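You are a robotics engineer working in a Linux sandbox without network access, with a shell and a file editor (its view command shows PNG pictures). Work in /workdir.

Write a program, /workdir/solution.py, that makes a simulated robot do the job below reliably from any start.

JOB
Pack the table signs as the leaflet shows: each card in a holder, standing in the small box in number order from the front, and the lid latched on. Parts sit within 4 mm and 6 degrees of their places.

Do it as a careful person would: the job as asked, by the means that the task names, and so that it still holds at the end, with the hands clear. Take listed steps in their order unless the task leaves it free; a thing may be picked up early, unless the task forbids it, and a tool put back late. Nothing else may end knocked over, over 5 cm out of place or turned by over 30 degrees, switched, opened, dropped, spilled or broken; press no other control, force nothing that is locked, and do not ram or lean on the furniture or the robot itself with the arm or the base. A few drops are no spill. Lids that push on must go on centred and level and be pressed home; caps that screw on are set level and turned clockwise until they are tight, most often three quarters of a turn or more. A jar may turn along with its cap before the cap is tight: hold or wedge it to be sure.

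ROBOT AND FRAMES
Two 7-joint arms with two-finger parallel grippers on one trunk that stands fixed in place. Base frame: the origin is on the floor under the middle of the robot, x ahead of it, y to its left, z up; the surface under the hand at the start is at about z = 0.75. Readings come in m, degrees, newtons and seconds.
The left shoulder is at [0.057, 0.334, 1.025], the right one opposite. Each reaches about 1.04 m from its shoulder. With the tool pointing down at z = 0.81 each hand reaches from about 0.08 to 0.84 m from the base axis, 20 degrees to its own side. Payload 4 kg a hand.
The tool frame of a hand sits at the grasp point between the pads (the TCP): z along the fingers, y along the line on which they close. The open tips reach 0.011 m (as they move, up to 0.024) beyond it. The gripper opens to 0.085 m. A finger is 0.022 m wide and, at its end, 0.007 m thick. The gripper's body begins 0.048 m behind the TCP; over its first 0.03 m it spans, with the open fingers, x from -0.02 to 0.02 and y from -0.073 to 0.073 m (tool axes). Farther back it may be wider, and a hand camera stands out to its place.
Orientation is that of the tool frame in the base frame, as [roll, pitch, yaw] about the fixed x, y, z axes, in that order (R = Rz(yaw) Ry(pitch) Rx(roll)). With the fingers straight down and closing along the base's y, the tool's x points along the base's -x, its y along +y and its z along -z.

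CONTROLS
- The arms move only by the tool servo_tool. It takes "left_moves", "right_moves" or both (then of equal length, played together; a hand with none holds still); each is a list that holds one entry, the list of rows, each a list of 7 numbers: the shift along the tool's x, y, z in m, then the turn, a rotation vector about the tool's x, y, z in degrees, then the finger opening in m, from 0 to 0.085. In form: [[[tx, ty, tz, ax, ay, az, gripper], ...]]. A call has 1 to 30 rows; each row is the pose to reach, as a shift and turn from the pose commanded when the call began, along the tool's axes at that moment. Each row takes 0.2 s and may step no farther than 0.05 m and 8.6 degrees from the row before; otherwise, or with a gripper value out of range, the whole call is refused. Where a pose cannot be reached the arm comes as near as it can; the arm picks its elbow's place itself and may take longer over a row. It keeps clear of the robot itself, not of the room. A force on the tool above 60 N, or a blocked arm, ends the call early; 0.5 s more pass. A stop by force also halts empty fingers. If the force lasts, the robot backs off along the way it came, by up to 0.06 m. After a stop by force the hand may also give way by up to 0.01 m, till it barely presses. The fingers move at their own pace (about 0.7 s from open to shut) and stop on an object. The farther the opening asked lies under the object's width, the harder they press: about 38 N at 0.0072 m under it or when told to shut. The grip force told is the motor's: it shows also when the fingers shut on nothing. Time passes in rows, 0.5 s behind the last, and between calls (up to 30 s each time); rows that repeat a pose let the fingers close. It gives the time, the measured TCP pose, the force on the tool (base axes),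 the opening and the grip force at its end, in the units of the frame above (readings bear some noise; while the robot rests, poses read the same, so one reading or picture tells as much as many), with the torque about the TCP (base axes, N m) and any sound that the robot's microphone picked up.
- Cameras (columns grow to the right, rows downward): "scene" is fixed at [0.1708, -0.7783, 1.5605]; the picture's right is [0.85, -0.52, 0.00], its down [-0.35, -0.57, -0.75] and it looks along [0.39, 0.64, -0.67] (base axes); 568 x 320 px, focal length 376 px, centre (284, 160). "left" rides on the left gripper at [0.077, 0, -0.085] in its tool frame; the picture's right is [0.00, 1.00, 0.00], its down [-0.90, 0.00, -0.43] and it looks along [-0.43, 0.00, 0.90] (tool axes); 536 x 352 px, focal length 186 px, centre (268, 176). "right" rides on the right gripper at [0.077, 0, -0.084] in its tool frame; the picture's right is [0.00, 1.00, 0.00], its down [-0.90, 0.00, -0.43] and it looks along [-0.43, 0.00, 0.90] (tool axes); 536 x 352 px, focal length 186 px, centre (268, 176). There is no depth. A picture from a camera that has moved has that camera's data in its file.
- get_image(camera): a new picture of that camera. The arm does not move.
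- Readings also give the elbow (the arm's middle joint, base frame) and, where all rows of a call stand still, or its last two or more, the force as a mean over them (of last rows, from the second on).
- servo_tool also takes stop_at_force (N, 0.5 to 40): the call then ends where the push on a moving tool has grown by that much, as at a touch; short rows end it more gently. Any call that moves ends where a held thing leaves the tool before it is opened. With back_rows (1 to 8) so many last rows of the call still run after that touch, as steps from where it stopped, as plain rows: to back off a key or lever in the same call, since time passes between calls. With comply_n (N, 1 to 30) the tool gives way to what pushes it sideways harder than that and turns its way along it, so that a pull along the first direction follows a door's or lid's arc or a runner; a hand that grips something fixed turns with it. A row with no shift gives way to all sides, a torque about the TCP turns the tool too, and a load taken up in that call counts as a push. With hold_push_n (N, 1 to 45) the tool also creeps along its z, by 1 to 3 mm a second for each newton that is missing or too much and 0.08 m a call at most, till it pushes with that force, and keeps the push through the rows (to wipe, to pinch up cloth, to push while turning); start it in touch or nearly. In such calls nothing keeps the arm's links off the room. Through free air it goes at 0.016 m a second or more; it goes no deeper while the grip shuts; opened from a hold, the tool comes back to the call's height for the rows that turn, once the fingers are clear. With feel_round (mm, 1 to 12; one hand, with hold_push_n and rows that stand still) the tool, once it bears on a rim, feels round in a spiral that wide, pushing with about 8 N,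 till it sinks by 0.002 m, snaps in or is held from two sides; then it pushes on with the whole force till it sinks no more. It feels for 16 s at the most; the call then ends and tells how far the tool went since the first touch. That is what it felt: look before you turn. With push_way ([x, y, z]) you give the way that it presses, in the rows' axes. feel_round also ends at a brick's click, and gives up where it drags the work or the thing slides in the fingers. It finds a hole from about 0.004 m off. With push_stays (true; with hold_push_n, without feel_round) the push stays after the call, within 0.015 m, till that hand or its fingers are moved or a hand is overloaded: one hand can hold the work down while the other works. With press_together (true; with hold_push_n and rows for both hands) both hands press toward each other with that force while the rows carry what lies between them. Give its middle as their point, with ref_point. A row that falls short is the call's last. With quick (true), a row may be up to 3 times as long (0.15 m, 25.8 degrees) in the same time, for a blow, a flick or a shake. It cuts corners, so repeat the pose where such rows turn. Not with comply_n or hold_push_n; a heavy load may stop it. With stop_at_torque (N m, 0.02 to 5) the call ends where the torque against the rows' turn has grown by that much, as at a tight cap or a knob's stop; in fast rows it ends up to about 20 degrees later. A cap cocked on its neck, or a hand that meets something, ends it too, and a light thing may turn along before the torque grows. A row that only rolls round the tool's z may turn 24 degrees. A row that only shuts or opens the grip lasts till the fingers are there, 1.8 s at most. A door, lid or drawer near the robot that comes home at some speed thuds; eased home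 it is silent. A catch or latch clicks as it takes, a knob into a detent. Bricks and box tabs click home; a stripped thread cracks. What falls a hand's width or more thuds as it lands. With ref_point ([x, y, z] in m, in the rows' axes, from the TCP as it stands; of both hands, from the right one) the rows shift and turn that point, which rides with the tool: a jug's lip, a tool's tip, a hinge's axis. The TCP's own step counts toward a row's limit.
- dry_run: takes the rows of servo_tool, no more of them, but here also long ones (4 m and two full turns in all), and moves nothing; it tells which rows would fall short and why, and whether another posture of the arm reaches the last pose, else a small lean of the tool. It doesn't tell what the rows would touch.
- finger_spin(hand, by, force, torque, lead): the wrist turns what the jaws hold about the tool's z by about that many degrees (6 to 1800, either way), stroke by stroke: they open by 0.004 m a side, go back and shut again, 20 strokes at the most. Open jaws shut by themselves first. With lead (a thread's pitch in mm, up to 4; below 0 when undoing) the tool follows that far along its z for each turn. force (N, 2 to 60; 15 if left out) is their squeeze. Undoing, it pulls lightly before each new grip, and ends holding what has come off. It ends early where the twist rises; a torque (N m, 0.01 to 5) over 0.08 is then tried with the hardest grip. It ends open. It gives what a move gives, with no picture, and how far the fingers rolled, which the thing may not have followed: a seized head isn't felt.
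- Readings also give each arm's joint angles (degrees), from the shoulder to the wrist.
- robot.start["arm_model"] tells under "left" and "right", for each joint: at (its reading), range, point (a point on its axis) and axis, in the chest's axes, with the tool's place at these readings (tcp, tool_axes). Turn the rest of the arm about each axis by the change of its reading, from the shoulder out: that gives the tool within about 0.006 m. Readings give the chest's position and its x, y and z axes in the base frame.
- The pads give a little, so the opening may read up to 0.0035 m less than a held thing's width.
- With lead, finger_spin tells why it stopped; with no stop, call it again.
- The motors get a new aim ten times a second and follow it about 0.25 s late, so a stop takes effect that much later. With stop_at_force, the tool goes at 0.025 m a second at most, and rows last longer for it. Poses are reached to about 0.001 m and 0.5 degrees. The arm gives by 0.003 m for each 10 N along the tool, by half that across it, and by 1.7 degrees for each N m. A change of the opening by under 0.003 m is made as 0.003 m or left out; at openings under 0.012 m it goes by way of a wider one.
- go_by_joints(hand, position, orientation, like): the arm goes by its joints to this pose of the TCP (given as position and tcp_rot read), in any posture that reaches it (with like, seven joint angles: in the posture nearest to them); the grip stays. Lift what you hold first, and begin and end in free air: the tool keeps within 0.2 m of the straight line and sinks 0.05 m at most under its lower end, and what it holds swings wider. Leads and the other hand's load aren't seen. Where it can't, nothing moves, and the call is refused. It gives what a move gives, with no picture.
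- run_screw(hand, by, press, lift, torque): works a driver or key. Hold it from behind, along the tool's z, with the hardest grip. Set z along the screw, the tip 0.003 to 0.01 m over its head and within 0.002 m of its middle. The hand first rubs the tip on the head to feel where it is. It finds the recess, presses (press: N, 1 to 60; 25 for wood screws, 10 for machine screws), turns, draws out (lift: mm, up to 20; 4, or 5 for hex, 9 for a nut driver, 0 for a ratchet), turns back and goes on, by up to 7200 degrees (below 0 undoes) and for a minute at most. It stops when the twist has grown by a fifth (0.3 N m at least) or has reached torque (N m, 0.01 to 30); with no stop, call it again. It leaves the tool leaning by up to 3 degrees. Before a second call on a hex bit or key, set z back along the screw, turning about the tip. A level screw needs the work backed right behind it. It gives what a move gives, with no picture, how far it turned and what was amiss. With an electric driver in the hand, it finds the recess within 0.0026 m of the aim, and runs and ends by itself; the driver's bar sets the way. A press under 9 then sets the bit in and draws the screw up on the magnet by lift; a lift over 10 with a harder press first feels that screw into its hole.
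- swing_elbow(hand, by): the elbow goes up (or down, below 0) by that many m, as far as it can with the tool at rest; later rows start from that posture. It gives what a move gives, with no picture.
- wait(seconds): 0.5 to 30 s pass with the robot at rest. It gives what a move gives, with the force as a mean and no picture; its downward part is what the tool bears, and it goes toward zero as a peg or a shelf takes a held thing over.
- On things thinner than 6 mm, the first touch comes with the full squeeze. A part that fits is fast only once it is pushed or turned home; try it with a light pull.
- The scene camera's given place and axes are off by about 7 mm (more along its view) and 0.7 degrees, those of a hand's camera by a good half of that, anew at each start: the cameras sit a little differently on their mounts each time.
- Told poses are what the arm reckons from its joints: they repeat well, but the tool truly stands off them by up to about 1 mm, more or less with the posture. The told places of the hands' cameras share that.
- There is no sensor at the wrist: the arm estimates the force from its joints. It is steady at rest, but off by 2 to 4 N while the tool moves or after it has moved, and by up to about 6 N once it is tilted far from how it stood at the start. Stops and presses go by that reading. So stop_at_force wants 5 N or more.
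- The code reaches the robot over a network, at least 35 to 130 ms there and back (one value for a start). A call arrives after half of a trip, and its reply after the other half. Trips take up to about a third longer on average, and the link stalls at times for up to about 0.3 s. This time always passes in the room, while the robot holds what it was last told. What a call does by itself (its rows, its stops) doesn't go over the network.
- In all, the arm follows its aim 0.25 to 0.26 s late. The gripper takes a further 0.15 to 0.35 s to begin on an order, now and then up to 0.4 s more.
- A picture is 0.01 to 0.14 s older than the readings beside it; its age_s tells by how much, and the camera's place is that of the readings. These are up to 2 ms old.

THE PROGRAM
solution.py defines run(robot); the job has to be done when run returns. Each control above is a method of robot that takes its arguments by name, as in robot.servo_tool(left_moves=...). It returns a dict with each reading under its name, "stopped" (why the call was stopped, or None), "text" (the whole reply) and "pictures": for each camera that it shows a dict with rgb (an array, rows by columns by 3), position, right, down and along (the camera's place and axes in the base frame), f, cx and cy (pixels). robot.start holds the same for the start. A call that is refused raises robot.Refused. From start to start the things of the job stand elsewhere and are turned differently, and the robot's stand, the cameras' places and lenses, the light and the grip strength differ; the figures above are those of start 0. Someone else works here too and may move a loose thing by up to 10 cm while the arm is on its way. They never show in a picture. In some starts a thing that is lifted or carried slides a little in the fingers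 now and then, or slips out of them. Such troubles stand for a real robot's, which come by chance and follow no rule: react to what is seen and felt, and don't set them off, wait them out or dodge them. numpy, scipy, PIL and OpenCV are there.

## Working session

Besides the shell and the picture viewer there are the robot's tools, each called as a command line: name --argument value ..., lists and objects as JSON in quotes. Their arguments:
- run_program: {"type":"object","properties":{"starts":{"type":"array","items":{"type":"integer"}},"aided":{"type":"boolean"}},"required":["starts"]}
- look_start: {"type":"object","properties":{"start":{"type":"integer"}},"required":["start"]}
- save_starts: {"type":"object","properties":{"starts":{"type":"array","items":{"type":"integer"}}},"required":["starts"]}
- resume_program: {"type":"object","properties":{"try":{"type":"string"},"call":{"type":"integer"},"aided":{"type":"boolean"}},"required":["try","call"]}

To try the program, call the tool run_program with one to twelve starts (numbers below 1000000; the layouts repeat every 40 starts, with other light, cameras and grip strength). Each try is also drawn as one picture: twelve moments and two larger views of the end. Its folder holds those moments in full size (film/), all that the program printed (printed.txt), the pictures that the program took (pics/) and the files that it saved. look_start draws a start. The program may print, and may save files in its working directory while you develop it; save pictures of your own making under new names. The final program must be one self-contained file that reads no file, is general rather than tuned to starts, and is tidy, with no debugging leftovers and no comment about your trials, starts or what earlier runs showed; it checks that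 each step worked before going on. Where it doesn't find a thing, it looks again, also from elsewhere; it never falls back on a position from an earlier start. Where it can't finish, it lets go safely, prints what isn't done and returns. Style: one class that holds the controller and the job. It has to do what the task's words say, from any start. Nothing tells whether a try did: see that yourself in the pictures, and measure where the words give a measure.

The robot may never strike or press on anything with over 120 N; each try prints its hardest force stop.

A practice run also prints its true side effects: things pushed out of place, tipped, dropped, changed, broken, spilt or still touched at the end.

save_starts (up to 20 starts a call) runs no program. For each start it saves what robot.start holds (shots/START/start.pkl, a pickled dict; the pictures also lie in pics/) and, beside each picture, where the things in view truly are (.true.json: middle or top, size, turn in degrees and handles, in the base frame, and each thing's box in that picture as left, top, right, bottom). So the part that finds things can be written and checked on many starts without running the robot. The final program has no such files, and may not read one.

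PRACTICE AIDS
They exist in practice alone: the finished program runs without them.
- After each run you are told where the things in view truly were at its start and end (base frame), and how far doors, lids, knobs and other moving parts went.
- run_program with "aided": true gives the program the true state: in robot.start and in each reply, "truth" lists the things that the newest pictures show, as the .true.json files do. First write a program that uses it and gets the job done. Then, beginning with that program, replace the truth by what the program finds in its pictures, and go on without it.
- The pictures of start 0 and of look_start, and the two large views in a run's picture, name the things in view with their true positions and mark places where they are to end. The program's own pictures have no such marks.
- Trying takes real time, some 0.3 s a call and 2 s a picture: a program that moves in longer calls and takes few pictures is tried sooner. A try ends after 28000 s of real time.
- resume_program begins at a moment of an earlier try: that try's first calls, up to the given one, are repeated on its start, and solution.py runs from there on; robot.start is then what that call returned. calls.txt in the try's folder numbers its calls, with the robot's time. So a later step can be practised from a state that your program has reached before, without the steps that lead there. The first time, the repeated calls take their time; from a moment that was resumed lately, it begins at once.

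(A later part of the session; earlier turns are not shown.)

```bash
cd /workdir; wc -l src/main.py; sed -n 1,420p src/main.py
```

```text
1198 src/main.py
"""Packs the four table signs into the small box in number order and latches the lid on.

Lengths are in millimetres, angles in degrees, and poses are 4 x 4 matrices in the base frame. A thing's frame lies
in the middle of its foot, z up. Things are found by fitting models of their edges to the hand cameras' pictures.
"""
from itertools import cycle, product, takewhile
from types import SimpleNamespace

import cv2
import numpy as np
from numpy.linalg import inv, norm
from scipy.spatial import ConvexHull
from scipy.spatial.transform import Rotation

SIDE = {"left": 1, "right": -1}
OTHER = {"left": "right", "right": "left"}
TABLE = 750.0
CLEAR = 925.0  # a hand travels with its TCP at least this high
OPEN = 85.0
TIP = 24.0  # how far the shut fingers reach beyond the TCP
REACH = (303.0, 722.0)  # from the shoulder to the wrist
FOCAL, CENTRE = 186.2, (267.5, 175.5)
ATTEMPTS = 8

BAYS = {"red": -61.5, "yellow": -20.5, "green": 20.5, "blue": 61.5}  # cards 1 to 4, from the front of the box
VIEWPOINTS = (  # place, heading and lean of the left hand; the right one mirrors them
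    ((505, 350, 1060, 0, 22), (505, 130, 1060, 0, 35)), ((570, 330, 1050, -20, 30), (540, 130, 1020, -15, 25)),
    ((500, 400, 1045, -60, 35), (520, 170, 1020, -40, 35)))


# Geometry


def shift(x=0.0, y=0.0, z=0.0):
    pose = np.eye(4)
    pose[:3, 3] = x, y, z
    return pose


def turn(axes, degrees):
    pose = np.eye(4)
    pose[:3, :3] = Rotation.from_euler(axes, degrees, degrees=True).as_matrix()
    return pose


def nudges(steps):
    """Poses for rows of a shift and a rotation vector."""
    steps = np.array(steps, float)
    poses = np.tile(np.eye(4), (len(steps), 1, 1))
    poses[:, :3, 3] = steps[:, :3]
    poses[:, :3, :3] = Rotation.from_rotvec(steps[:, 3:], degrees=True).as_matrix()
    return poses


def offset(pose, reference):
    """The shift and rotation vector that lead from reference to pose."""
    step = inv(reference) @ pose
    return np.r_[step[:3, 3], Rotation.from_matrix(step[:3, :3]).as_rotvec(degrees=True)]


def apart(pose, other):
    return norm((pose - other)[:3, 3])


def yaw_of(pose):
    return np.degrees(np.arctan2(pose[1, 0], pose[0, 0]))


def level(pose, z):
    return shift(*pose[:2, 3], z) @ turn("z", yaw_of(pose))


def facing(pose, heading):
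    """Of the two frames that fit a thing with two like ends, the one whose x is nearer to heading."""
    return pose if np.cos(np.radians(yaw_of(pose) - heading)) >= 0 else pose @ turn("z", 180)


def tool(heading=0.0, lean=0.0):
    """The tool pointing down with its camera toward heading, the fingers leaning that way."""
    return turn("ZY", (heading, -lean)) @ turn("x", 180)


def pinch(height, lean, along=0.0):
    """The tool, in a thing's frame, with the shut fingertips at this height on the thing's xz plane."""
    return shift(along, 0, height) @ tool(0, lean) @ shift(z=-TIP)


def attitude(pose):
    """A tool pose as place, tilt and heading: blending these never winds the wrist the wrong way round."""
    rotation = Rotation.from_matrix(pose[:3, :3] * (1, -1, -1))
    heading = 2 * np.degrees(np.arctan2(*rotation.as_quat(canonical=True)[2:]))
    tilt = (Rotation.from_euler("z", -heading, degrees=True) * rotation).as_rotvec(degrees=True)
    return np.r_[pose[:3, 3], tilt[:2], heading]


def from_attitude(values):
    return shift(*values[:3]) @ turn("z", values[5]) @ nudges([(0, 0, 0, *values[3:5], 0)])[0] @ tool()


def stretch(hand, pose):
    """The way from the shoulder to the wrist."""
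    return (pose @ (0, 0, -309.5, 1))[:3] - (60, 330 * SIDE[hand], 1025)


def reaches(hand, *poses):
    return all(REACH[0] <= norm(stretch(hand, pose)) <= REACH[1] for pose in poses)


def strain(hand, pose):
    """How awkward a pose of the tool is for the arm."""
    *_, sideways, forward, heading = attitude(pose)
    outward = 110 if np.hypot(sideways, forward) < 45 else 20
    if not (reaches(hand, pose) and -150 < SIDE[hand] * heading < outward and pose[0, 2] > -0.6):
        return np.inf
    return 0.5 * np.hypot(sideways, forward + 10) + 0.1 * abs(heading + 45 * SIDE[hand])


def within_reach(hand, pose):
    """The nearest pose at the same height that the hand reaches."""
    x, y, z = stretch(hand, pose)
    scale = np.sqrt(np.clip(x * x + y * y + z * z, REACH[0] ** 2, REACH[1] ** 2) - z * z) / np.hypot(x, y) - 1
    return shift(x * scale, y * scale) @ pose


def gripper_balls(opening):
    """Balls (middle, radius) that cover the gripper, its camera and the wrist."""
    half = opening / 2
    finger = [(x, half + y, z, radius) for x in (-5, 5) for y, z, radius in ((4, 19, 6), (7, 8, 8), (10, -6, 10))]
    balls = np.array(finger + [(0, 20 + half, -27, 16), (0, 36 + 0.7 * half, -45, 18), (0, 50 + 0.4 * half, -62, 18),
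                               (-42, 0, -95, 23), (85, 0, -100, 24), (58, 30, -152, 26), (0, 0, -120, 42),
                               (0, 0, -180, 42), (0, 0, -240, 45), (0, 0, -310, 55)])
    return np.r_[balls, balls * (1, -1, 1, 1)]


def clearance(balls, blocks, *poses):
    """The least room between blocks (frame, half sizes) and balls that ride through these poses."""
    frames, sizes = map(np.array, zip(*blocks))
    relative = inv(frames) @ np.array(poses)[:, None]
    beyond = np.abs(relative[..., :3, :3] @ balls[:, :3].T + relative[..., :3, 3:]) - sizes[..., None]
    return (norm(np.maximum(beyond, 0), axis=-2) + np.minimum(beyond.max(-2), 0) - balls[:, 3]).min()


HOLDER_BALLS = np.array([(x, 0, z, radius) for x in range(-60, 61, 15) for z, radius in ((5, 20), (50, 14))])


# Vision


def edges(*lines, mirror="", spacing=15.0):
    """A model: probes (point, direction, normal) along lines given as start, end and the way to the lighter side."""
    probes = []
    for line in lines:
        start, end, light = np.reshape(line, (3, 3)).astype(float)
        count = 3 + int(norm(end - start) / spacing)
        probes += [(start + (end - start) * (k + 0.5) / count, end - start, light) for k in range(count)]
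    probes = np.array(probes)
    for axis in mirror:
        probes = np.r_[probes, probes * [-1 if name == axis else 1 for name in "xyz"]]
    normals = np.cross(probes[:, 1], probes[:, 2])
    probes[:, 2] = normals / norm(normals, axis=1, keepdims=True)
    return np.dstack([probes, np.tile((1, 0, 0), (len(probes), 1))]).astype(np.float32)


def placed(model, pose):
    return model @ pose.T.astype(np.float32)


FINGERS = edges(
    (9.8, -46.5, 8.7, 9.6, -43.3, 9.0, 1, 0, 0), (6.6, -42.7, 10.8, -5.3, -42.7, 10.9, 0, 1, 0),
    (-10.9, -42.6, -0.1, -11.0, -42.7, -22.9, 0, 1, 0), (6.7, -56.0, -22.7, 6.7, -55.9, -1.5, 1, -1, 0),
    (6.8, -66.2, -33.0, 6.7, -61.0, -31.1, 1, 0, 1), (12.0, -71.3, -59.5, 11.6, -74.2, -39.0, 1, -1, 0),
    (-12.0, -61.9, -41.7, -11.9, -60.7, -50.7, -1, 1, 0), (17.0, -33.9, -62.2, 16.8, -40.3, -54.7, 0, -1, -1),
    (16.4, -31.8, -46.4, 16.6, -21.7, -58.2, 0, 1, 1), (9.7, -14.1, -48.3, 9.7, -7.5, -48.4, 0, 0, 1),
    (9.7, -5.8, -49.0, 9.7, -1.7, -50.1, 0, 0, 1), mirror="y", spacing=4)
BOX = edges(
    (104.5, 0, 93, 104.5, 78, 93, -1, 0, 0), (48, 98.3, 93, 84, 98.3, 93, 0, -1, 0),
    (102.5, 87, 93, 93.5, 96.3, 93, -1, -1, 0), (91, 0, 93, 91, 74, 93, 1, 0, 0), (0, 85, 93, 80, 85, 93, 0, 1, 0),
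    (41, 90, 79, 41, 108, 79, 1, 0, 0), (48, 90, 79, 48, 108, 79, -1, 0, 0),
    (0, 79.5, 14, 63, 79.5, 14, 0, -1, 0), mirror="xy")
RIBS = edges(*((x, 0, z, x, 70, z, 1, 0, 0) for x, z in ((0, 14), (41, 14), (82, 14), (82, 4))), mirror="xy", spacing=9)
HANDLE = edges(
    (0, 7.8, 32, 36, 7.8, 32, 0, 1, 0), (41, 0, 35.5, 41, 4, 35.5, 1, 0, 0), (41, 0, 9.5, 41, 4, 9.5, 1, 0, 0),
    mirror="xy")
LID = np.r_[HANDLE, edges(
    (102.3, 42, 14, 102.3, 86, 14, -1, 0, 0), (0, 109.3, 12.5, 80, 109.3, 12.5, 0, -1, 0),
    (99.5, 97, 13, 90, 106.5, 13, -1, -1, 0), mirror="xy")]
SEAT = shift(z=81) @ turn("z", 90)  # the lid in the box's frame
SHUT_BOX = placed(LID, SEAT)
HOLDER_OUTLINE = edges(
    (0, 18.3, 4, 73, 18.3, 4, 0, -1, 0), (74, 0, 4.5, 74, 17, 4.5, -1, 0, 0), (0, 4.5, 62, 73, 4.5, 62, 0, -1, 0),
    (74.3, 0, 10, 74.3, 0, 58, -1, 0, 0), (74.5, 0, 62, 74.5, 3.5, 62, -1, 0, 0), mirror="xy")
HOLDER = np.r_[HOLDER_OUTLINE, edges((0, 2.5, 62, 73, 2.5, 62, 0, 1, 0), mirror="xy")]
HOLDER_SIDE = edges(
    (0, 0, 63.5, 73, 0, 63.5, 0, 0, -1), (74.8, 3, 8, 74.8, 3, 60, -1, 0, 0), (0, 18, -0.8, 73, 18, -0.8, 0, 0, 1),
    (0, 18, 5.2, 73, 18, 5.2, 0, 0, -1), (74.5, 4, 2.5, 74.5, 17, 2.5, -1, 0, 0), mirror="x")
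TOPPLED = shift(0, 30, 18.6) @ turn("x", 104)  # a holder on its side, in a level frame
TIPPED = shift(y=-18) @ turn("x", 30) @ shift(y=18)  # a holder on the edge of its foot, from where it rights itself
CARD_HEADER = edges(
    (0, 0, 70.3, 69, 0, 70.3, 0, 0, -1), (0, 0, 56, 69, 0, 56, 0, 0, 1), (70, 0, 57, 70, 0, 69, -1, 0, 0), mirror="x")
CARD_TOP = np.r_[CARD_HEADER, edges(
    (0, 1.1, 70, 69, 1.1, 70, 0, -1, 0), (70, 0, 70, 70, 0.5, 70, -1, 0, 0), mirror="xy")]
CARD_FACE = np.r_[CARD_HEADER, edges(
    (0, 0, 4.7, 69, 0, 4.7, 0, 0, -1), (0, 0, -0.2, 69, 0, -0.2, 0, 0, 1), (70, 0, 1, 70, 0, 4, -1, 0, 0), mirror="x")]
LYING = shift(35, 0, 1) @ turn("z", -90) @ turn("x", 90)  # a card in a level frame whose x runs from header to foot
CARD_FLAT = placed(CARD_FACE, LYING)
EDGE = edges((0, 0, 0, 0, 300, 0, 1, 0, 0), mirror="y", spacing=8)
LATCH_CORNERS = np.array([(38.5, -3, -1.5), (38.5, 2.5, -1.5), (37.5, -13, 29), (39, -1.5, 31), (21, 13, 23)])

random = np.random.default_rng(0)


def outline(camera, corners, shape, zoom=1):
    """The picture's mask of the convex body whose corners are given for positive x and mirrored."""
    seen = (np.r_[corners, np.multiply(corners, (-1, 1, 1))] - camera[:3, 3]) @ camera[:3, :3]
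    pixels = (CENTRE + FOCAL * seen[:, :2] / seen[:, 2:] + 0.5) * zoom - 0.5
    return cv2.fillConvexPoly(np.zeros(shape, np.uint8), cv2.convexHull(np.rint(pixels).astype(np.int32)), 1)


def finger_mask(mount, gap, shape):
    """1 where the camera sees past the fingers."""
    half = gap / 2
    tip = TIP - 13 * (half / 42.5) ** 2.7
    knuckle = [(11, half, tip - 38), (8, half + 23, tip - 42)]
    parts = ([(11, half, tip), (11, half + 8, tip), (8, half + 15, tip - 14)] + knuckle,
             [(12, 62 + 0.3 * half, tip - 80.5 + 0.6 * half), (17, 8 + 0.35 * half, -56)] + knuckle,
             [(11, 0, -47), (11, 40, -47), (22, 40, -70), (22, 0, -70)])
    hidden = sum(outline(mount, np.multiply(part, (1, side, 1)), shape) for part in parts for side in (1, -1))
    return cv2.erode(np.float32(hidden == 0), np.ones((7, 7), np.uint8), borderValue=0)


def view_of(rgb, camera, clear):
    return SimpleNamespace(rgb=rgb.astype(np.float32), camera=camera, clear=clear, slopes={})


def shade(view, kind):
    """The picture as one channel in which pale plastic, anything bright or one card's colour is light."""
    light = np.log(view.rgb + 15)
    if kind == "pale":
        return light[..., 2]
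    if kind == "bright":
        return light.max(2)
    lit = light[light[..., 1] > np.median(light[..., 1])]
    r, g, b = (light - np.median(lit - lit[:, 1:2], axis=0)).transpose(2, 0, 1)
    excess = {"red": r - np.maximum(g, b), "yellow": np.minimum(r, g) - b,
              "green": 2 * (g - np.maximum(r, b)), "blue": 1.5 * (b - np.maximum(r, g))}[kind]
    return 0.25 * np.maximum(excess, 0)


def without(view, model, poses):
    """The view with the edges of things that are known already masked out."""
    clear = view.clear.copy()
    for pose in poses:
        point, along, _ = placed(model, inv(view.camera) @ pose)[..., :3].transpose(1, 0, 2)
        ends = point[:, None] + (along / norm(along, axis=1, keepdims=True))[:, None] * ((-6,), (6,))
        pixels = CENTRE + FOCAL * ends[..., :2] / np.maximum(ends[..., 2:], 1)
        cv2.polylines(clear, np.rint(pixels).astype(np.int32), False, 0, 3)
    return view_of(view.rgb, view.camera, clear)


def slopes(view, kind, blur):
    """The gradient over its local strength, and as a third channel where it counts."""
    if (kind, blur) not in view.slopes:
        gy, gx = np.gradient(cv2.GaussianBlur(shade(view, kind), (0, 0), blur))
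        strength = 1.5 * np.sqrt(cv2.GaussianBlur(gx * gx + gy * gy, (0, 0), 2 * blur + 1) + (0.012 / blur) ** 2)
        view.slopes[kind, blur] = np.dstack([gx / strength, gy / strength, np.ones_like(gx)]) * view.clear[..., None]
    return view.slopes[kind, blur]


def responses(view, model, poses, kind, blur):
    """For each pose and probe: how well the picture shows that edge, and how far it could."""
    relative = (inv(view.camera) @ poses)[:, :3].astype(np.float32).transpose(1, 0, 2)
    point, along, normal = (relative @ model[:, k].T for k in range(3))
    depth = np.maximum(point[2], 1)
    side = np.clip(10 * (point * normal).sum(0) / norm(point, axis=0), -1, 1)
    across = point[1] * along[2] - point[2] * along[1], point[2] * along[0] - point[0] * along[2]
    slope = cv2.remap(slopes(view, kind, blur), FOCAL * point[0] / depth + CENTRE[0],
                      FOCAL * point[1] / depth + CENTRE[1], cv2.INTER_LINEAR)
    found = (slope[..., 0] * across[0] + slope[..., 1] * across[1]) * side / (np.hypot(*across) + 1e-6)
    return found, slope[..., 2] * np.abs(side)


def score(views, model, poses, kind, blur):
    parts = np.array_split(poses, len(poses) // 1000 + 1)
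    return np.concatenate([sum(responses(view, model, part, kind, blur)[0].mean(1) for view in views)
                           for part in parts])


def match(views, model, pose, kind="pale"):
    """The quality of a fit, from 0 to about 1."""
    found, visible = np.sum([responses(view, model, pose[None], kind, 0.8) for view in views], axis=(0, 2, 3))
    return found / max(visible, 0.2 * len(model))


def first(entry):
    return entry[0]


def best(fits):
    return max(fits, key=lambda fit: fit[1])


def refine(views, model, pose, spread, kind="pale", samples=1500, rounds=12, prior=0.002):
    """The best fit within plus or minus spread (shifts and turns) of pose, and its quality."""
    steps = random.uniform(-1, 1, (samples, 6))
    steps[0] = 0
    for k in range(rounds):
        marks = score(views, model, pose @ nudges(steps * spread), kind, 1.6 if k < 2 else 0.8)
        kept = steps[np.argsort(prior * (steps ** 2).sum(1) - marks)[:max(40 - 3 * k, 20)]]
        a, b, c = kept[random.integers(len(kept), size=(3, 250))]
        bred = a + (b - c) * random.random((250, 1)) + random.normal(size=a.shape) * 0.15 * 0.7 ** k
        steps = np.r_[kept, np.clip(bred, -1, 1)]
    pose = pose @ nudges(steps[:1] * spread)[0]
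    return pose, match(views, model, pose, kind)


def sift(views, model, middle, steps, kind, count):
    """Of very many steps from middle, the few distinct poses that fit best."""
    mixed = random.permutation(model)
    for probes, keep in ((20, 25000), (60, 3000), (len(model), 3000)):
        parts = np.array_split(steps, len(steps) // 20000 + 1)
        marks = np.concatenate([score(views, mixed[:probes], middle @ nudges(part), kind, 1.6) for part in parts])
        steps = steps[np.argsort(-marks)[:keep]]
    poses = []
    while len(steps) and len(poses) < count:
        poses.append(middle @ nudges(steps[:1])[0])
        steps = steps[norm((steps - steps[0])[:, :3], axis=1) > 20]
    return poses


def search(views, model, middle, span, turns, kind="pale", count=3):
    """Fits from all over a level rectangle (half sizes span), turned by up to turns degrees."""
    grid = np.meshgrid(np.arange(-span[0], span[0], 6), np.arange(-span[1], span[1], 6), np.arange(-turns, turns, 5))
    x, y, yaw = (axis.ravel() for axis in grid)
    poses = sift(views, model, middle, np.c_[x, y, np.zeros((len(x), 3)), yaw], kind, count)
    return [refine(views, model, pose, (9, 9, 0, 0, 0, 6), kind, samples=500) for pose in poses]


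def search_askew(views, model, middle, span, turns, heading=0, kind="pale"):
    """Fits of a thing that is turned about all three axes, with its middle and its lowest point within span."""
    points = model[:, 0, :3]
    corners = points[ConvexHull(points, qhull_options="QJ").vertices]
    rotation = Rotation.from_euler("xyz", random.uniform(-1, 1, (1000000, 3)) * turns + (0, 0, heading), degrees=True)
    place = random.uniform(-1, 1, (len(rotation), 3)) * span - rotation.apply(corners.mean(0)) * (1, 1, 0)
    place[:, 2] -= (rotation.as_matrix()[:, 2].astype(np.float32) @ corners.T).min(1)
    poses = sift(views, model, middle, np.c_[place, rotation.as_rotvec(degrees=True)], kind, 6)
    poses = [refine(views, model, pose, (25, 7, 7, 12, 6, 6), kind)[0] for pose in poses]
    return [refine(views, model, pose, (8, 4, 8, 6, 5, 3), kind, rounds=20) for pose in poses]


def locate(views, model, guess, least, name, kind="pale", fine=(3, 3, 4, 0, 0, 1.5)):
    """The pose of a thing that should stand about at guess."""
    rough, _ = refine(views, model, guess, (25, 25, 0, 0, 0, 8), kind, samples=4000)
    pose, quality = refine(views, model, rough, fine, kind)
    require(quality > least, f"the {name} is not where it was seen")
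    return pose


def calibrate(rgb):
    """Where a hand's camera truly sits in the tool frame, from its picture of the open fingers."""
    nominal = shift(76.8, 0, -84.6) @ turn("xyz", (-25.5, 0, 90))
    views = [view_of(rgb, nominal, np.ones(rgb.shape[:2], np.float32))]
    rough, _ = refine(views, FINGERS, np.eye(4), (13, 13, 13, 0, 0, 0), samples=20000, rounds=4)
    fingers, _ = refine(views, FINGERS, rough, (2, 2, 2, 1.2, 1.2, 1.2), rounds=18, prior=0.01)
    return inv(fingers) @ nominal


def latch_angle(view, box, hand):
    """How far the black latch on that hand's side stands open, by its silhouette."""
    bright = view.rgb.max(2)
    dark = cv2.resize(np.clip(2.2 - 4 * bright / np.percentile(bright, 75), -1, 1), None, fx=3, fy=3)
    hinge = box @ turn("z", 90 - 90 * SIDE[hand]) @ shift(0, 107.5, 74)

    def darkness(angle):
        return dark[outline(inv(hinge @ turn("x", -angle)) @ view.camera, LATCH_CORNERS, dark.shape, 3) > 0].sum()

    return max(range(-6, 168, 2), key=darkness)


def require(condition, trouble):
    if not condition:
        raise RuntimeError(trouble)


class Packer:
    """The controller and the job. A step that goes wrong raises RuntimeError and is tried again after a new look."""

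    def __init__(self, robot):
        self.robot = robot
        self.state = dict(robot.start)
        self.mount = {hand: calibrate(robot.start["pictures"][hand]["rgb"]) for hand in SIDE}
        self.aim = {hand: self.pose(hand) for hand in SIDE}
        self.opening = dict.fromkeys(SIDE, OPEN)
        self.held = {}  # for a hand that holds something, that thing's pose in the tool frame
        self.origin = {}  # and where that thing was taken
        self.clicks = 0
        self.headroom = 0  # extra height while something that has fallen may stick up
        self.viewpoints = cycle(VIEWPOINTS)
        self.overview = []
        self.inspection = {}  # views into the box since the hands last moved
        self.box = None
        self.covered = False  # whether the lid is known to sit on the box
        self.edge = None  # the table's front edge, x pointing onto the table
        self.holders = []
        self.cards = {}  # the cards that stand in the rack
        self.slots = {}  # the holders that stand in their bays, in the box's frame
        self.latches = {}  # how far the latch on each hand's side stands open

    # Readings and motion

    def note(self, reply):
        self.state.update(reply)
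        self.clicks += reply["text"].count("click")
        return reply

    def pose(self, hand):
        return shift(*np.multiply(self.state[hand + "_position"], 1000)) @ turn("xyz", self.state[hand + "_tcp_rot"])

    def gap(self, hand):
        return self.state[hand + "_finger_gap"] * 1000
```

```bash
cd /workdir; sed -n 420,820p src/main.py
```

```text
    def force(self, hand):
        return np.array(self.state[hand + "_force"])

    def look(self, hand):
        """A picture taken with the hand at rest."""
        for _ in range(3):
            before = self.pose(hand)
            rgb = self.note(self.robot.get_image(camera=hand))["pictures"][hand]["rgb"]
            if norm(offset(self.pose(hand), before) * (1, 1, 1, 3, 3, 3)) < 0.8:
                break
        clear = finger_mask(self.mount[hand], self.gap(hand), rgb.shape[:2])
        return view_of(rgb, self.pose(hand) @ self.mount[hand], clear)

    def path(self, hand, poses, step):
        """Poses, one for each row, that lead from the hand's aim through the given ones."""
        rows = [self.aim[hand]]
        for pose in poses:
            start, end = attitude(rows[-1]), attitude(pose)
            count = int(max(norm((end - start)[:3]) / step, norm((end - start)[3:]) / 6)) + 1
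            for count in range(count, 4 * count + 4):
                leg = [within_reach(hand, from_attitude(values)) for values in np.linspace(start, end, count + 1)[1:]]
                if max(map(apart, rows[-1:] + leg, leg)) < 48:
                    break
            rows += leg
        return rows[1:]

    def play(self, paths, pressing=False, **options):
        """Runs hands through paths of equal length; False if a touch that was to be expected ended them."""
        for row in range(0, max(map(len, paths.values())), 30):
            moves = {}
            for hand, poses in paths.items():
                steps = np.array([offset(pose, self.aim[hand]) for pose in poses[row:row + 30]])
                rows = np.c_[steps[:, :3] / 1000, steps[:, 3:], np.full(len(steps), self.opening[hand] / 1000)]
                moves[hand + "_moves"] = [rows.tolist()]
            self.inspection = {}
            stopped = self.note(self.robot.servo_tool(**moves, **options))["stopped"]
            for hand, poses in paths.items():
                self.settle(hand, poses[row:row + 30][-1], stopped, pressing)
            for hand in list(self.held):
                if self.gap(hand) < 0.6:
                    del self.held[hand]
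                    raise RuntimeError(f"the {hand} hand lost what it held")
            if stopped:
                require(pressing or "stop_at_force" in options, stopped)
                return False
        return True

    def settle(self, hand, goal, stopped, pressing):
        """Keeps track of the pose commanded, from which the next call's rows count."""
        if not (stopped or pressing) and apart(self.pose(hand), goal) > 3:
            self.note(self.robot.wait(seconds=0.5))
        miss = offset(self.pose(hand), goal)
        pressing = pressing or norm(self.force(hand)) > 10
        share = 1.0 if stopped else 0.0 if pressing else 1.0 if norm(miss[:3]) > 3 else 0.3
        self.aim[hand] = goal @ nudges([miss * share])[0]
        require(stopped or pressing or norm(miss[:3]) < 20, f"the {hand} arm fell short")

    def move(self, hand, *poses, step=40, **options):
        return self.play({hand: self.path(hand, poses, step)}, **options)

    def fingers(self, hand, opening):
        self.opening[hand] = opening
        self.play({hand: [self.aim[hand]]}, pressing=True)

    def rise(self, hand, height):
        if self.aim[hand][2, 3] < height - 10:
            self.move(hand, shift(z=height - self.aim[hand][2, 3]) @ self.aim[hand], step=30)

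    def travel(self, hand, pose, opening=OPEN):
        """Goes up, across and down to pose, or as near to it as the hand reaches."""
        height = CLEAR + self.headroom + 20 * (hand in self.held)
        self.rise(hand, height - 15)
        swing, lift = self.state[hand + "_joint angles"][:2]
        if abs(swing) > 110 or lift < -3:
            self.home(hand)
        if hand not in self.held:
            self.opening[hand] = opening
        self.move(hand, *(shift(z=max(0, height - end[2, 3])) @ end for end in (self.aim[hand], pose)), pose)

    def home(self, hand):
        """Brings the arm into the posture from which it works."""
        self.rise(hand, 1040)
        self.note(self.robot.go_by_joints(hand=hand, position=[0.42, 0.42 * SIDE[hand], 1.12],
                                          orientation=[180, 0, 0], like=[-14, 5, 0, 85, 0, 90, 14]))
        self.aim[hand] = self.pose(hand)

    def park(self, hand):
        pose = shift(440, 490 * SIDE[hand], 1010) @ tool(-30 * SIDE[hand], 10)
        if apart(self.aim[hand], pose) > 5:
            self.travel(hand, pose)

    def grasp(self, hand, thing, width):
        """Shuts the fingers on a thing of this width that stands at this pose."""
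        self.fingers(hand, 0)
        if abs(self.gap(hand) - width) > 0.6 + 0.1 * width:
            self.fingers(hand, width + 12)
            self.move(hand, self.aim[hand] @ shift(z=-40), step=15)
            raise RuntimeError(f"the {hand} hand did not get a proper grip")
        self.origin[hand] = thing
        self.held[hand] = inv(self.pose(hand)) @ thing
        self.held[hand][1, 3] *= abs(self.held[hand][1, 1]) < 0.5  # the fingers centre what they hold upright

    def carried(self, hand):
        return self.pose(hand) @ self.held[hand]

    def release(self, hand, opening, back):
        del self.held[hand]
        self.fingers(hand, opening)
        self.move(hand, self.aim[hand] @ shift(z=-back), step=15)

    def approach(self, hand, *poses, step=12):
        """Goes on gently; on a touch it backs off and the step has failed."""
        start = self.aim[hand]
        if not self.move(hand, *poses, step=step, stop_at_force=10):
            self.move(hand, start, step=15)
            raise RuntimeError(f"something is in the way of the {hand} hand")

    def carry(self, hand, *poses, step=30, **options):
        """Moves the held thing through these poses."""
        return self.move(hand, *(pose @ inv(self.held[hand]) for pose in poses), step=step, **options)

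    def set_down(self, hand, place):
        """Lowers the held thing till it touches; tells how far over its place it then should be."""
        self.carry(hand, shift(z=-10) @ place, step=5, stop_at_force=6)
        return (self.carried(hand) - place)[2, 3]

    def put_back(self, hand):
        """Lowers the held thing where it was taken, till it touches, and leaves it there."""
        place = self.origin[hand]
        self.park(OTHER[hand])
        self.travel(hand, shift(z=40) @ place @ inv(self.held[hand]))
        self.set_down(hand, shift(z=TABLE - place[2, 3]) @ place)
        self.release(hand, self.gap(hand) + 12, 40)

    def seat(self, hand, place):
        """Sets the held thing into a snug place, feeling round if it lands on an edge; True if it went in."""
        height = self.set_down(hand, place)
        if not 7 < height < 19:
            return height <= 7
        self.move(hand, shift(z=4) @ self.aim[hand])
        self.play({hand: [self.aim[hand]] * 3}, pressing=True, hold_push_n=8, feel_round=6,
                  push_way=(-self.aim[hand][2, :3]).tolist())
        self.aim[hand] = self.pose(hand)
        return (self.carried(hand) - place)[2, 3] < height - 6

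    # Looking

    def survey(self):
        """Looks over the whole table with both hands, from other places each time, and finds the things."""
        hands = sorted(SIDE, key=lambda hand: SIDE[hand] * self.aim[hand][1, 3])
        views = []
        for (x, y, z, heading, lean), hand in product(next(self.viewpoints), hands):
            self.travel(hand, shift(x, y * SIDE[hand], z) @ tool(heading * SIDE[hand], lean))
            views.append(self.look(hand))
        box, quality = best(search(views, BOX, shift(620, -150, TABLE), (250, 280), 45))
        if quality < 0.35:
            box, quality = best(search(views, SHUT_BOX, shift(620, -150, TABLE), (250, 280), 45) + [(box, quality)])
        if quality > 0.3:
            self.box = box
        require(self.box is not None, "the box is not to be seen")
        self.edge, quality = refine(views, EDGE, shift(450, 0, TABLE), (170, 0, 0, 0, 0, 3), "bright", samples=4000)
        require(quality > 0.4, "the table's edge is not to be seen")
        self.cards = {}
        for colour in BAYS:
            card, quality = best(search(views, CARD_TOP, shift(620, 260, TABLE + 6), (270, 220), 50, colour))
            if quality > 0.27:
                self.cards[colour] = card
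        self.overview = views
        self.holders = []
        if self.missing():
            self.find_holders()

    def missing(self):
        """How many holders are not accounted for."""
        return max(0, len(BAYS) - len(self.slots) - len(self.held) - len(self.holders))

    def unexplained(self, views):
        """The views without the edges of the box and of the holders that are known."""
        views = [without(view, np.r_[BOX, RIBS], [self.box]) for view in views]
        return [without(view, np.r_[HOLDER, HOLDER_SIDE], self.holders + self.seated()) for view in views]

    def add_holders(self, views, candidates):
        """Takes note of the best candidates (model, pose, least quality), one after the other."""
        def has_room(holder):
            gaps = [inv(other) @ holder @ (0, 0, 31, 1) for other in self.holders + self.seated()]
            return all(abs(x) > 130 or np.hypot(y, z - 31) > 22 for x, y, z, _ in gaps)

        while self.missing():
            rest = self.unexplained(views)
            margins = [(match(rest, model, pose) - least, pose) for model, pose, least in candidates if has_room(pose)]
            margin, holder = max(margins, key=first, default=(0, None))
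            if margin <= 0:
                break
            self.holders.append(holder)

    def find_holders(self):
        """Finds the holders that stand on the table, then those in the bays, and last any that have fallen."""
        fits = search(self.overview, HOLDER_OUTLINE, shift(700, 50, TABLE), (350, 400), 90, count=24)
        standing = [pose for pose, _ in fits if apart(pose, self.box) > 115]
        self.add_holders(self.overview, [(HOLDER_OUTLINE, pose, 0.42) for pose in standing])
        self.headroom = 45 * bool(self.missing())
        if self.missing() and not self.held:
            self.check_bays()
        if self.missing() and not self.held:
            views = self.overview + self.inspect("right")
            self.add_holders(views, [(HOLDER_OUTLINE, pose, 0.32) for pose in standing] + self.fallen_holders(views))
        self.headroom = 45 * bool(self.missing() or any(map(self.leans, self.holders)))

    def fallen_holders(self, views):
        views, side = self.unexplained(views), placed(HOLDER_SIDE, TOPPLED)
        leaning, lying = [], search(views, side, self.lane(), (250, 250), 180)
        for middle, span in ((self.box @ shift(z=14), (80, 60, 11)), (self.lane() @ shift(z=5), (130, 130, 6))):
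            leaning += search_askew(views, HOLDER_OUTLINE, middle, span, (55, 70, 35), 90)
            lying += search_askew(views, side, middle, span, (45, 75, 180))
        return ([(HOLDER_OUTLINE, pose, 0.36) for pose, _ in leaning]
                + [(HOLDER_SIDE, pose @ TOPPLED, 0.46) for pose, _ in lying])

    def leans(self, holder):
        """Whether a holder rests on something other than the table."""
        return (holder @ (0, 0, 31, 1))[2] > TABLE + 35 or apart(holder, self.box) < 115

    def find_box(self, views):
        self.box = locate(views, BOX, level(self.box, TABLE), 0.42, "box")

    def inspect(self, hand):
        """Two views into the box from above."""
        if (hand, self.headroom) not in self.inspection:
            self.park(OTHER[hand])
            rear, front = (self.box @ shift(x, y * SIDE[hand], 155 + self.headroom) @ tool(-90 * SIDE[hand], 22)
                           for x, y in ((35, 15), (-35, 35)))
            self.travel(hand, rear)
            views = [self.look(hand)]
            self.move(hand, front)
            views.append(self.look(hand))
            self.inspection[hand, self.headroom] = views
        return self.inspection[hand, self.headroom]

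    def seated(self):
        return [self.box @ slot for slot in self.slots.values()]

    def obstacles(self):
        blocks = [(card, (72, 18, 70)) for card in self.cards.values()]
        for side in (self.box, self.box @ turn("z", 180)):
            blocks += [(side @ shift(97, 0), (7, 98, 95)), (side @ shift(0, 91), (104, 7, 95)),
                       (side @ shift(0, 115), (45, 17, 80))]
        for holder in self.holders + self.seated():
            blocks += [(holder @ shift(z=31), (74, 5, 31)), (holder @ shift(z=2), (74, 18, 3))]
        return blocks

    def lane(self):
        """The middle of the free strip of table between the box and the rack."""
        left = min([card[1, 3] - 35 for card in self.cards.values()] + [self.box[1, 3] + 350])
        return shift(self.edge[0, 3] + 160, (self.box[1, 3] + 130 + left) / 2, TABLE)

    def free_spot(self, hand, grip):
        """A place in the lane, if there is one, for a holder that is held so; best where the right hand gets at it."""
        by_foot, squarely = abs(grip[2, 1]) > 0.5, abs(grip[1, 2]) > 0.97
        stance = TIPPED if squarely else TOPPLED if by_foot else np.eye(4)
        blocks, lane, spots = self.obstacles(), self.lane(), []
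        for x, y, end in product(range(-105, 151, 15), range(-45, 46, 15), (-90, 90)):
            spot = lane @ shift(x, y) @ turn("z", yaw_of(self.box) + end) @ stance
            if strain(hand, spot @ grip) < np.inf and reaches(hand, shift(z=40) @ spot @ grip):
                room = min(clearance(HOLDER_BALLS, blocks, spot), clearance(gripper_balls(16), blocks, spot @ grip))
                far = max(0, norm(stretch("right", level(spot, TABLE) @ tool(90, 20))) - 660)
                twist = abs(attitude(spot @ grip)[5] - attitude(self.aim[hand])[5])
                if room > 0:
                    spots.append((20 * max(0, 20 - room) + 2 * far + 2 * twist + apart(spot, lane), spot))
        return min(spots, key=first, default=(0, None))[1]

    def plan_rescue(self, thing, grips, width):
        """Ways (hand, grip, tool) to take a thing that lies askew, best first; the tool rolls where room is short."""
        blocks, balls, plans = self.obstacles(), gripper_balls(width + 14), []
        for hand, (cost, grip), roll in product(SIDE, grips, range(-30, 31, 10)):
            around = thing @ grip @ shift(z=14) @ turn("x", roll) @ shift(z=-14)
            way = [around @ shift(z=-back) for back in range(0, 61, 10)] + [shift(z=110) @ around]
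            cost += strain(hand, around) + abs(roll)
            if cost < np.inf and reaches(hand, *way):
                room = clearance(balls, blocks, *way)
                if room > -8:
                    plans.append((cost + 6 * max(0, 6 - room), hand, grip, around))
        return [plan[1:] for plan in sorted(plans, key=first)]

    def rescue(self, thing, plan, width, model, kind="pale"):
        hand, grip, around = plan
        self.park(OTHER[hand])
        self.travel(hand, around @ shift(z=-70))
        _, quality = refine([self.look(hand)], model, thing, (4, 4, 3, 2, 2, 2), kind)
        require(quality > 0.25, "what has fallen is not where it was seen")
        self.fingers(hand, width + 14)
        self.approach(hand, around @ shift(z=-45), around)
        self.grasp(hand, around @ inv(grip), width)
        aside = np.clip((self.lane() - thing)[1, 3], -35, 35) * (apart(thing, self.box) > 140)
        self.move(hand, *(shift(0, aside, z) @ self.aim[hand] for z in (20, 110)), step=15)

    # Holders

    def bay(self, colour):
        return self.box @ shift(BAYS[colour], 0, 4) @ turn("z", 90)

    def bay_entry(self, colour):
        """How a holder is held in its bay: in the outer bays it leans inward, so the hand clears the rim."""
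        lean = -10 * np.sign(BAYS[colour]) * (abs(BAYS[colour]) > 41)
        return self.bay(colour) @ shift(z=18 * np.sin(np.radians(abs(lean)))) @ turn("x", lean)

    def reaches_bay(self, hand, colour, grip):
        entry = self.bay_entry(colour) @ grip
        return hand == "right" and grip[2, 2] < -0.9 and reaches(hand, entry, shift(z=100) @ entry)

    @staticmethod
    def holder_way(holder, grip, roll):
        """The tool round a holder's top, and the holder tipped by roll on its foot's edge to meet that tool."""
        top, edge = shift(z=62), shift(y=-18 * np.sign(roll))
        around = holder @ top @ turn("x", roll) @ shift(y=-roll / 5) @ inv(top) @ grip
        return around, holder @ edge @ turn("x", roll) @ inv(edge)

    def plan_holder(self, holder, colour):
        """The hand, the holder's frame for it, the grip and the roll that take a holder with least ado."""
        blocks, plans = self.obstacles(), []
        for hand, roll, lean, along in product(SIDE, range(0, 37, 6), (0, 9, 18, 25), (0, -25, 25)):
            outward = holder[:2, 3] - (60, 330 * SIDE[hand])
            heading = np.degrees(np.arctan2(outward[1], outward[0])) - 25 * SIDE[hand]
            thing = facing(holder, np.clip(heading, -60, 60))
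            roll *= np.sign(thing[:2, 1] @ outward)
            grip = pinch(41, lean, along)
            around, tipped = self.holder_way(thing, grip, roll)
            if reaches(hand, around, shift(z=15) @ tipped @ grip):
                room = clearance(gripper_balls(36), blocks, around, tipped @ grip)
                cost = abs(roll) + 0.1 * lean + 0.25 * abs(along) + max(0, 12 - room)
                if room > 3:
                    plans.append((cost + 20 * (not self.reaches_bay(hand, colour, grip)), hand, thing, grip, roll))
        return plans and min(plans, key=first)[1:]

    def take_holder(self, colour):
        """Takes the handiest holder: first one that leans on something, last one that lies flat."""
        holders = sorted(self.holders, key=lambda holder: (
            not self.leans(holder), holder[2, 2] < 0.5, apart(holder, self.lane())))
        for holder in holders:
            self.holders = [other for other in holders if other is not holder]
            plan = holder[2, 2] > 0.999 and self.plan_holder(holder, colour)
            if plan:
                return self.lift_holder(*plan)
            grips, width, model = self.holder_grips(holder)
            for plan in self.plan_rescue(holder, grips, width):
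                if self.free_spot(*plan[:2]) is not None:
                    self.rescue(holder, plan, width, model)
                    return self.put_aside(plan[0])
        raise RuntimeError("no holder is to be seen that a hand can get at")

    @staticmethod
    def holder_grips(holder):
        """Grips with their costs, the width and the model: by the top if it leans, by the foot if it is on its side."""
        top, foot = [], []
        for end, lean, along in product((0, 180), range(0, 46, 15), range(-60, 61, 15)):
            cost, end = lean + abs(along) / 10, turn("z", end)
            top += [(cost, end @ pinch(43, lean, along)), (cost + 10, end @ pinch(50, lean, along))]
            foot += [(cost, shift(0, 7, 2.5) @ turn("x", -90) @ end @ pinch(lean / 6, lean, along))]
        return (foot, 5, HOLDER_SIDE) if holder[2, 1] > holder[2, 2] else (top, 7.2, HOLDER_OUTLINE)

    def lift_holder(self, hand, guess, grip, roll):
        self.park(OTHER[hand])
        self.travel(hand, self.holder_way(guess, grip, roll)[0] @ shift(z=-70))
        holder = locate([self.look(hand)], HOLDER, guess, 0.4, "holder", fine=(3, 3, 0, 0, 0, 1.5))
        require(apart(holder, guess) < 12, "the holder has been moved")
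        around, tipped = self.holder_way(holder, grip, roll)
        self.fingers(hand, 30 + abs(roll) / 4)
        self.approach(hand, around @ shift(z=-35), around)
        again, quality = refine([self.look(hand)], HOLDER, holder, (25, 6, 0, 0, 0, 3))
        require(quality > 0.4 and apart(again, holder) < 4, "the holder has been moved")
        if roll:
            self.move(hand, tipped @ grip, step=6)
        self.grasp(hand, tipped, 7.2)
        self.carry(hand, shift(z=15) @ tipped)
        self.glide(hand)

    def glide(self, hand):
        """Carries the held holder just over the table toward a free spot, as far as the way is free."""
        held, blocks = self.held[hand], self.obstacles()
        place = self.free_spot(hand, inv(held))

        def free(pose):
            return min(clearance(HOLDER_BALLS, blocks, pose @ held), clearance(gripper_balls(8), blocks, pose)) > 4

        way = place is not None and list(takewhile(free, self.path(hand, [shift(z=18) @ place @ inv(held)], 15)))
        if way:
            self.move(hand, way[-1], step=30)

    def put_aside(self, hand):
        """Stands the held holder on the table, from where it can be taken anew."""
        place = self.free_spot(hand, inv(self.held[hand]))
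        require(place is not None, "there is no room to put the holder down")
        if apart(self.carried(hand), place) > 40:
            self.travel(hand, shift(z=30) @ place @ inv(self.held[hand]))
        require(self.set_down(hand, place) < 28, "something lies where the holder was to stand")
        self.move(hand, shift(z=2) @ self.aim[hand])
        self.release(hand, self.gap(hand) + 8, 40)

    def enter_bay(self, hand, colour):
        """Lowers the held holder into its bay; False if this grip won't do for that."""
        grip = inv(self.held[hand])
        if not self.reaches_bay(hand, colour, grip):
```

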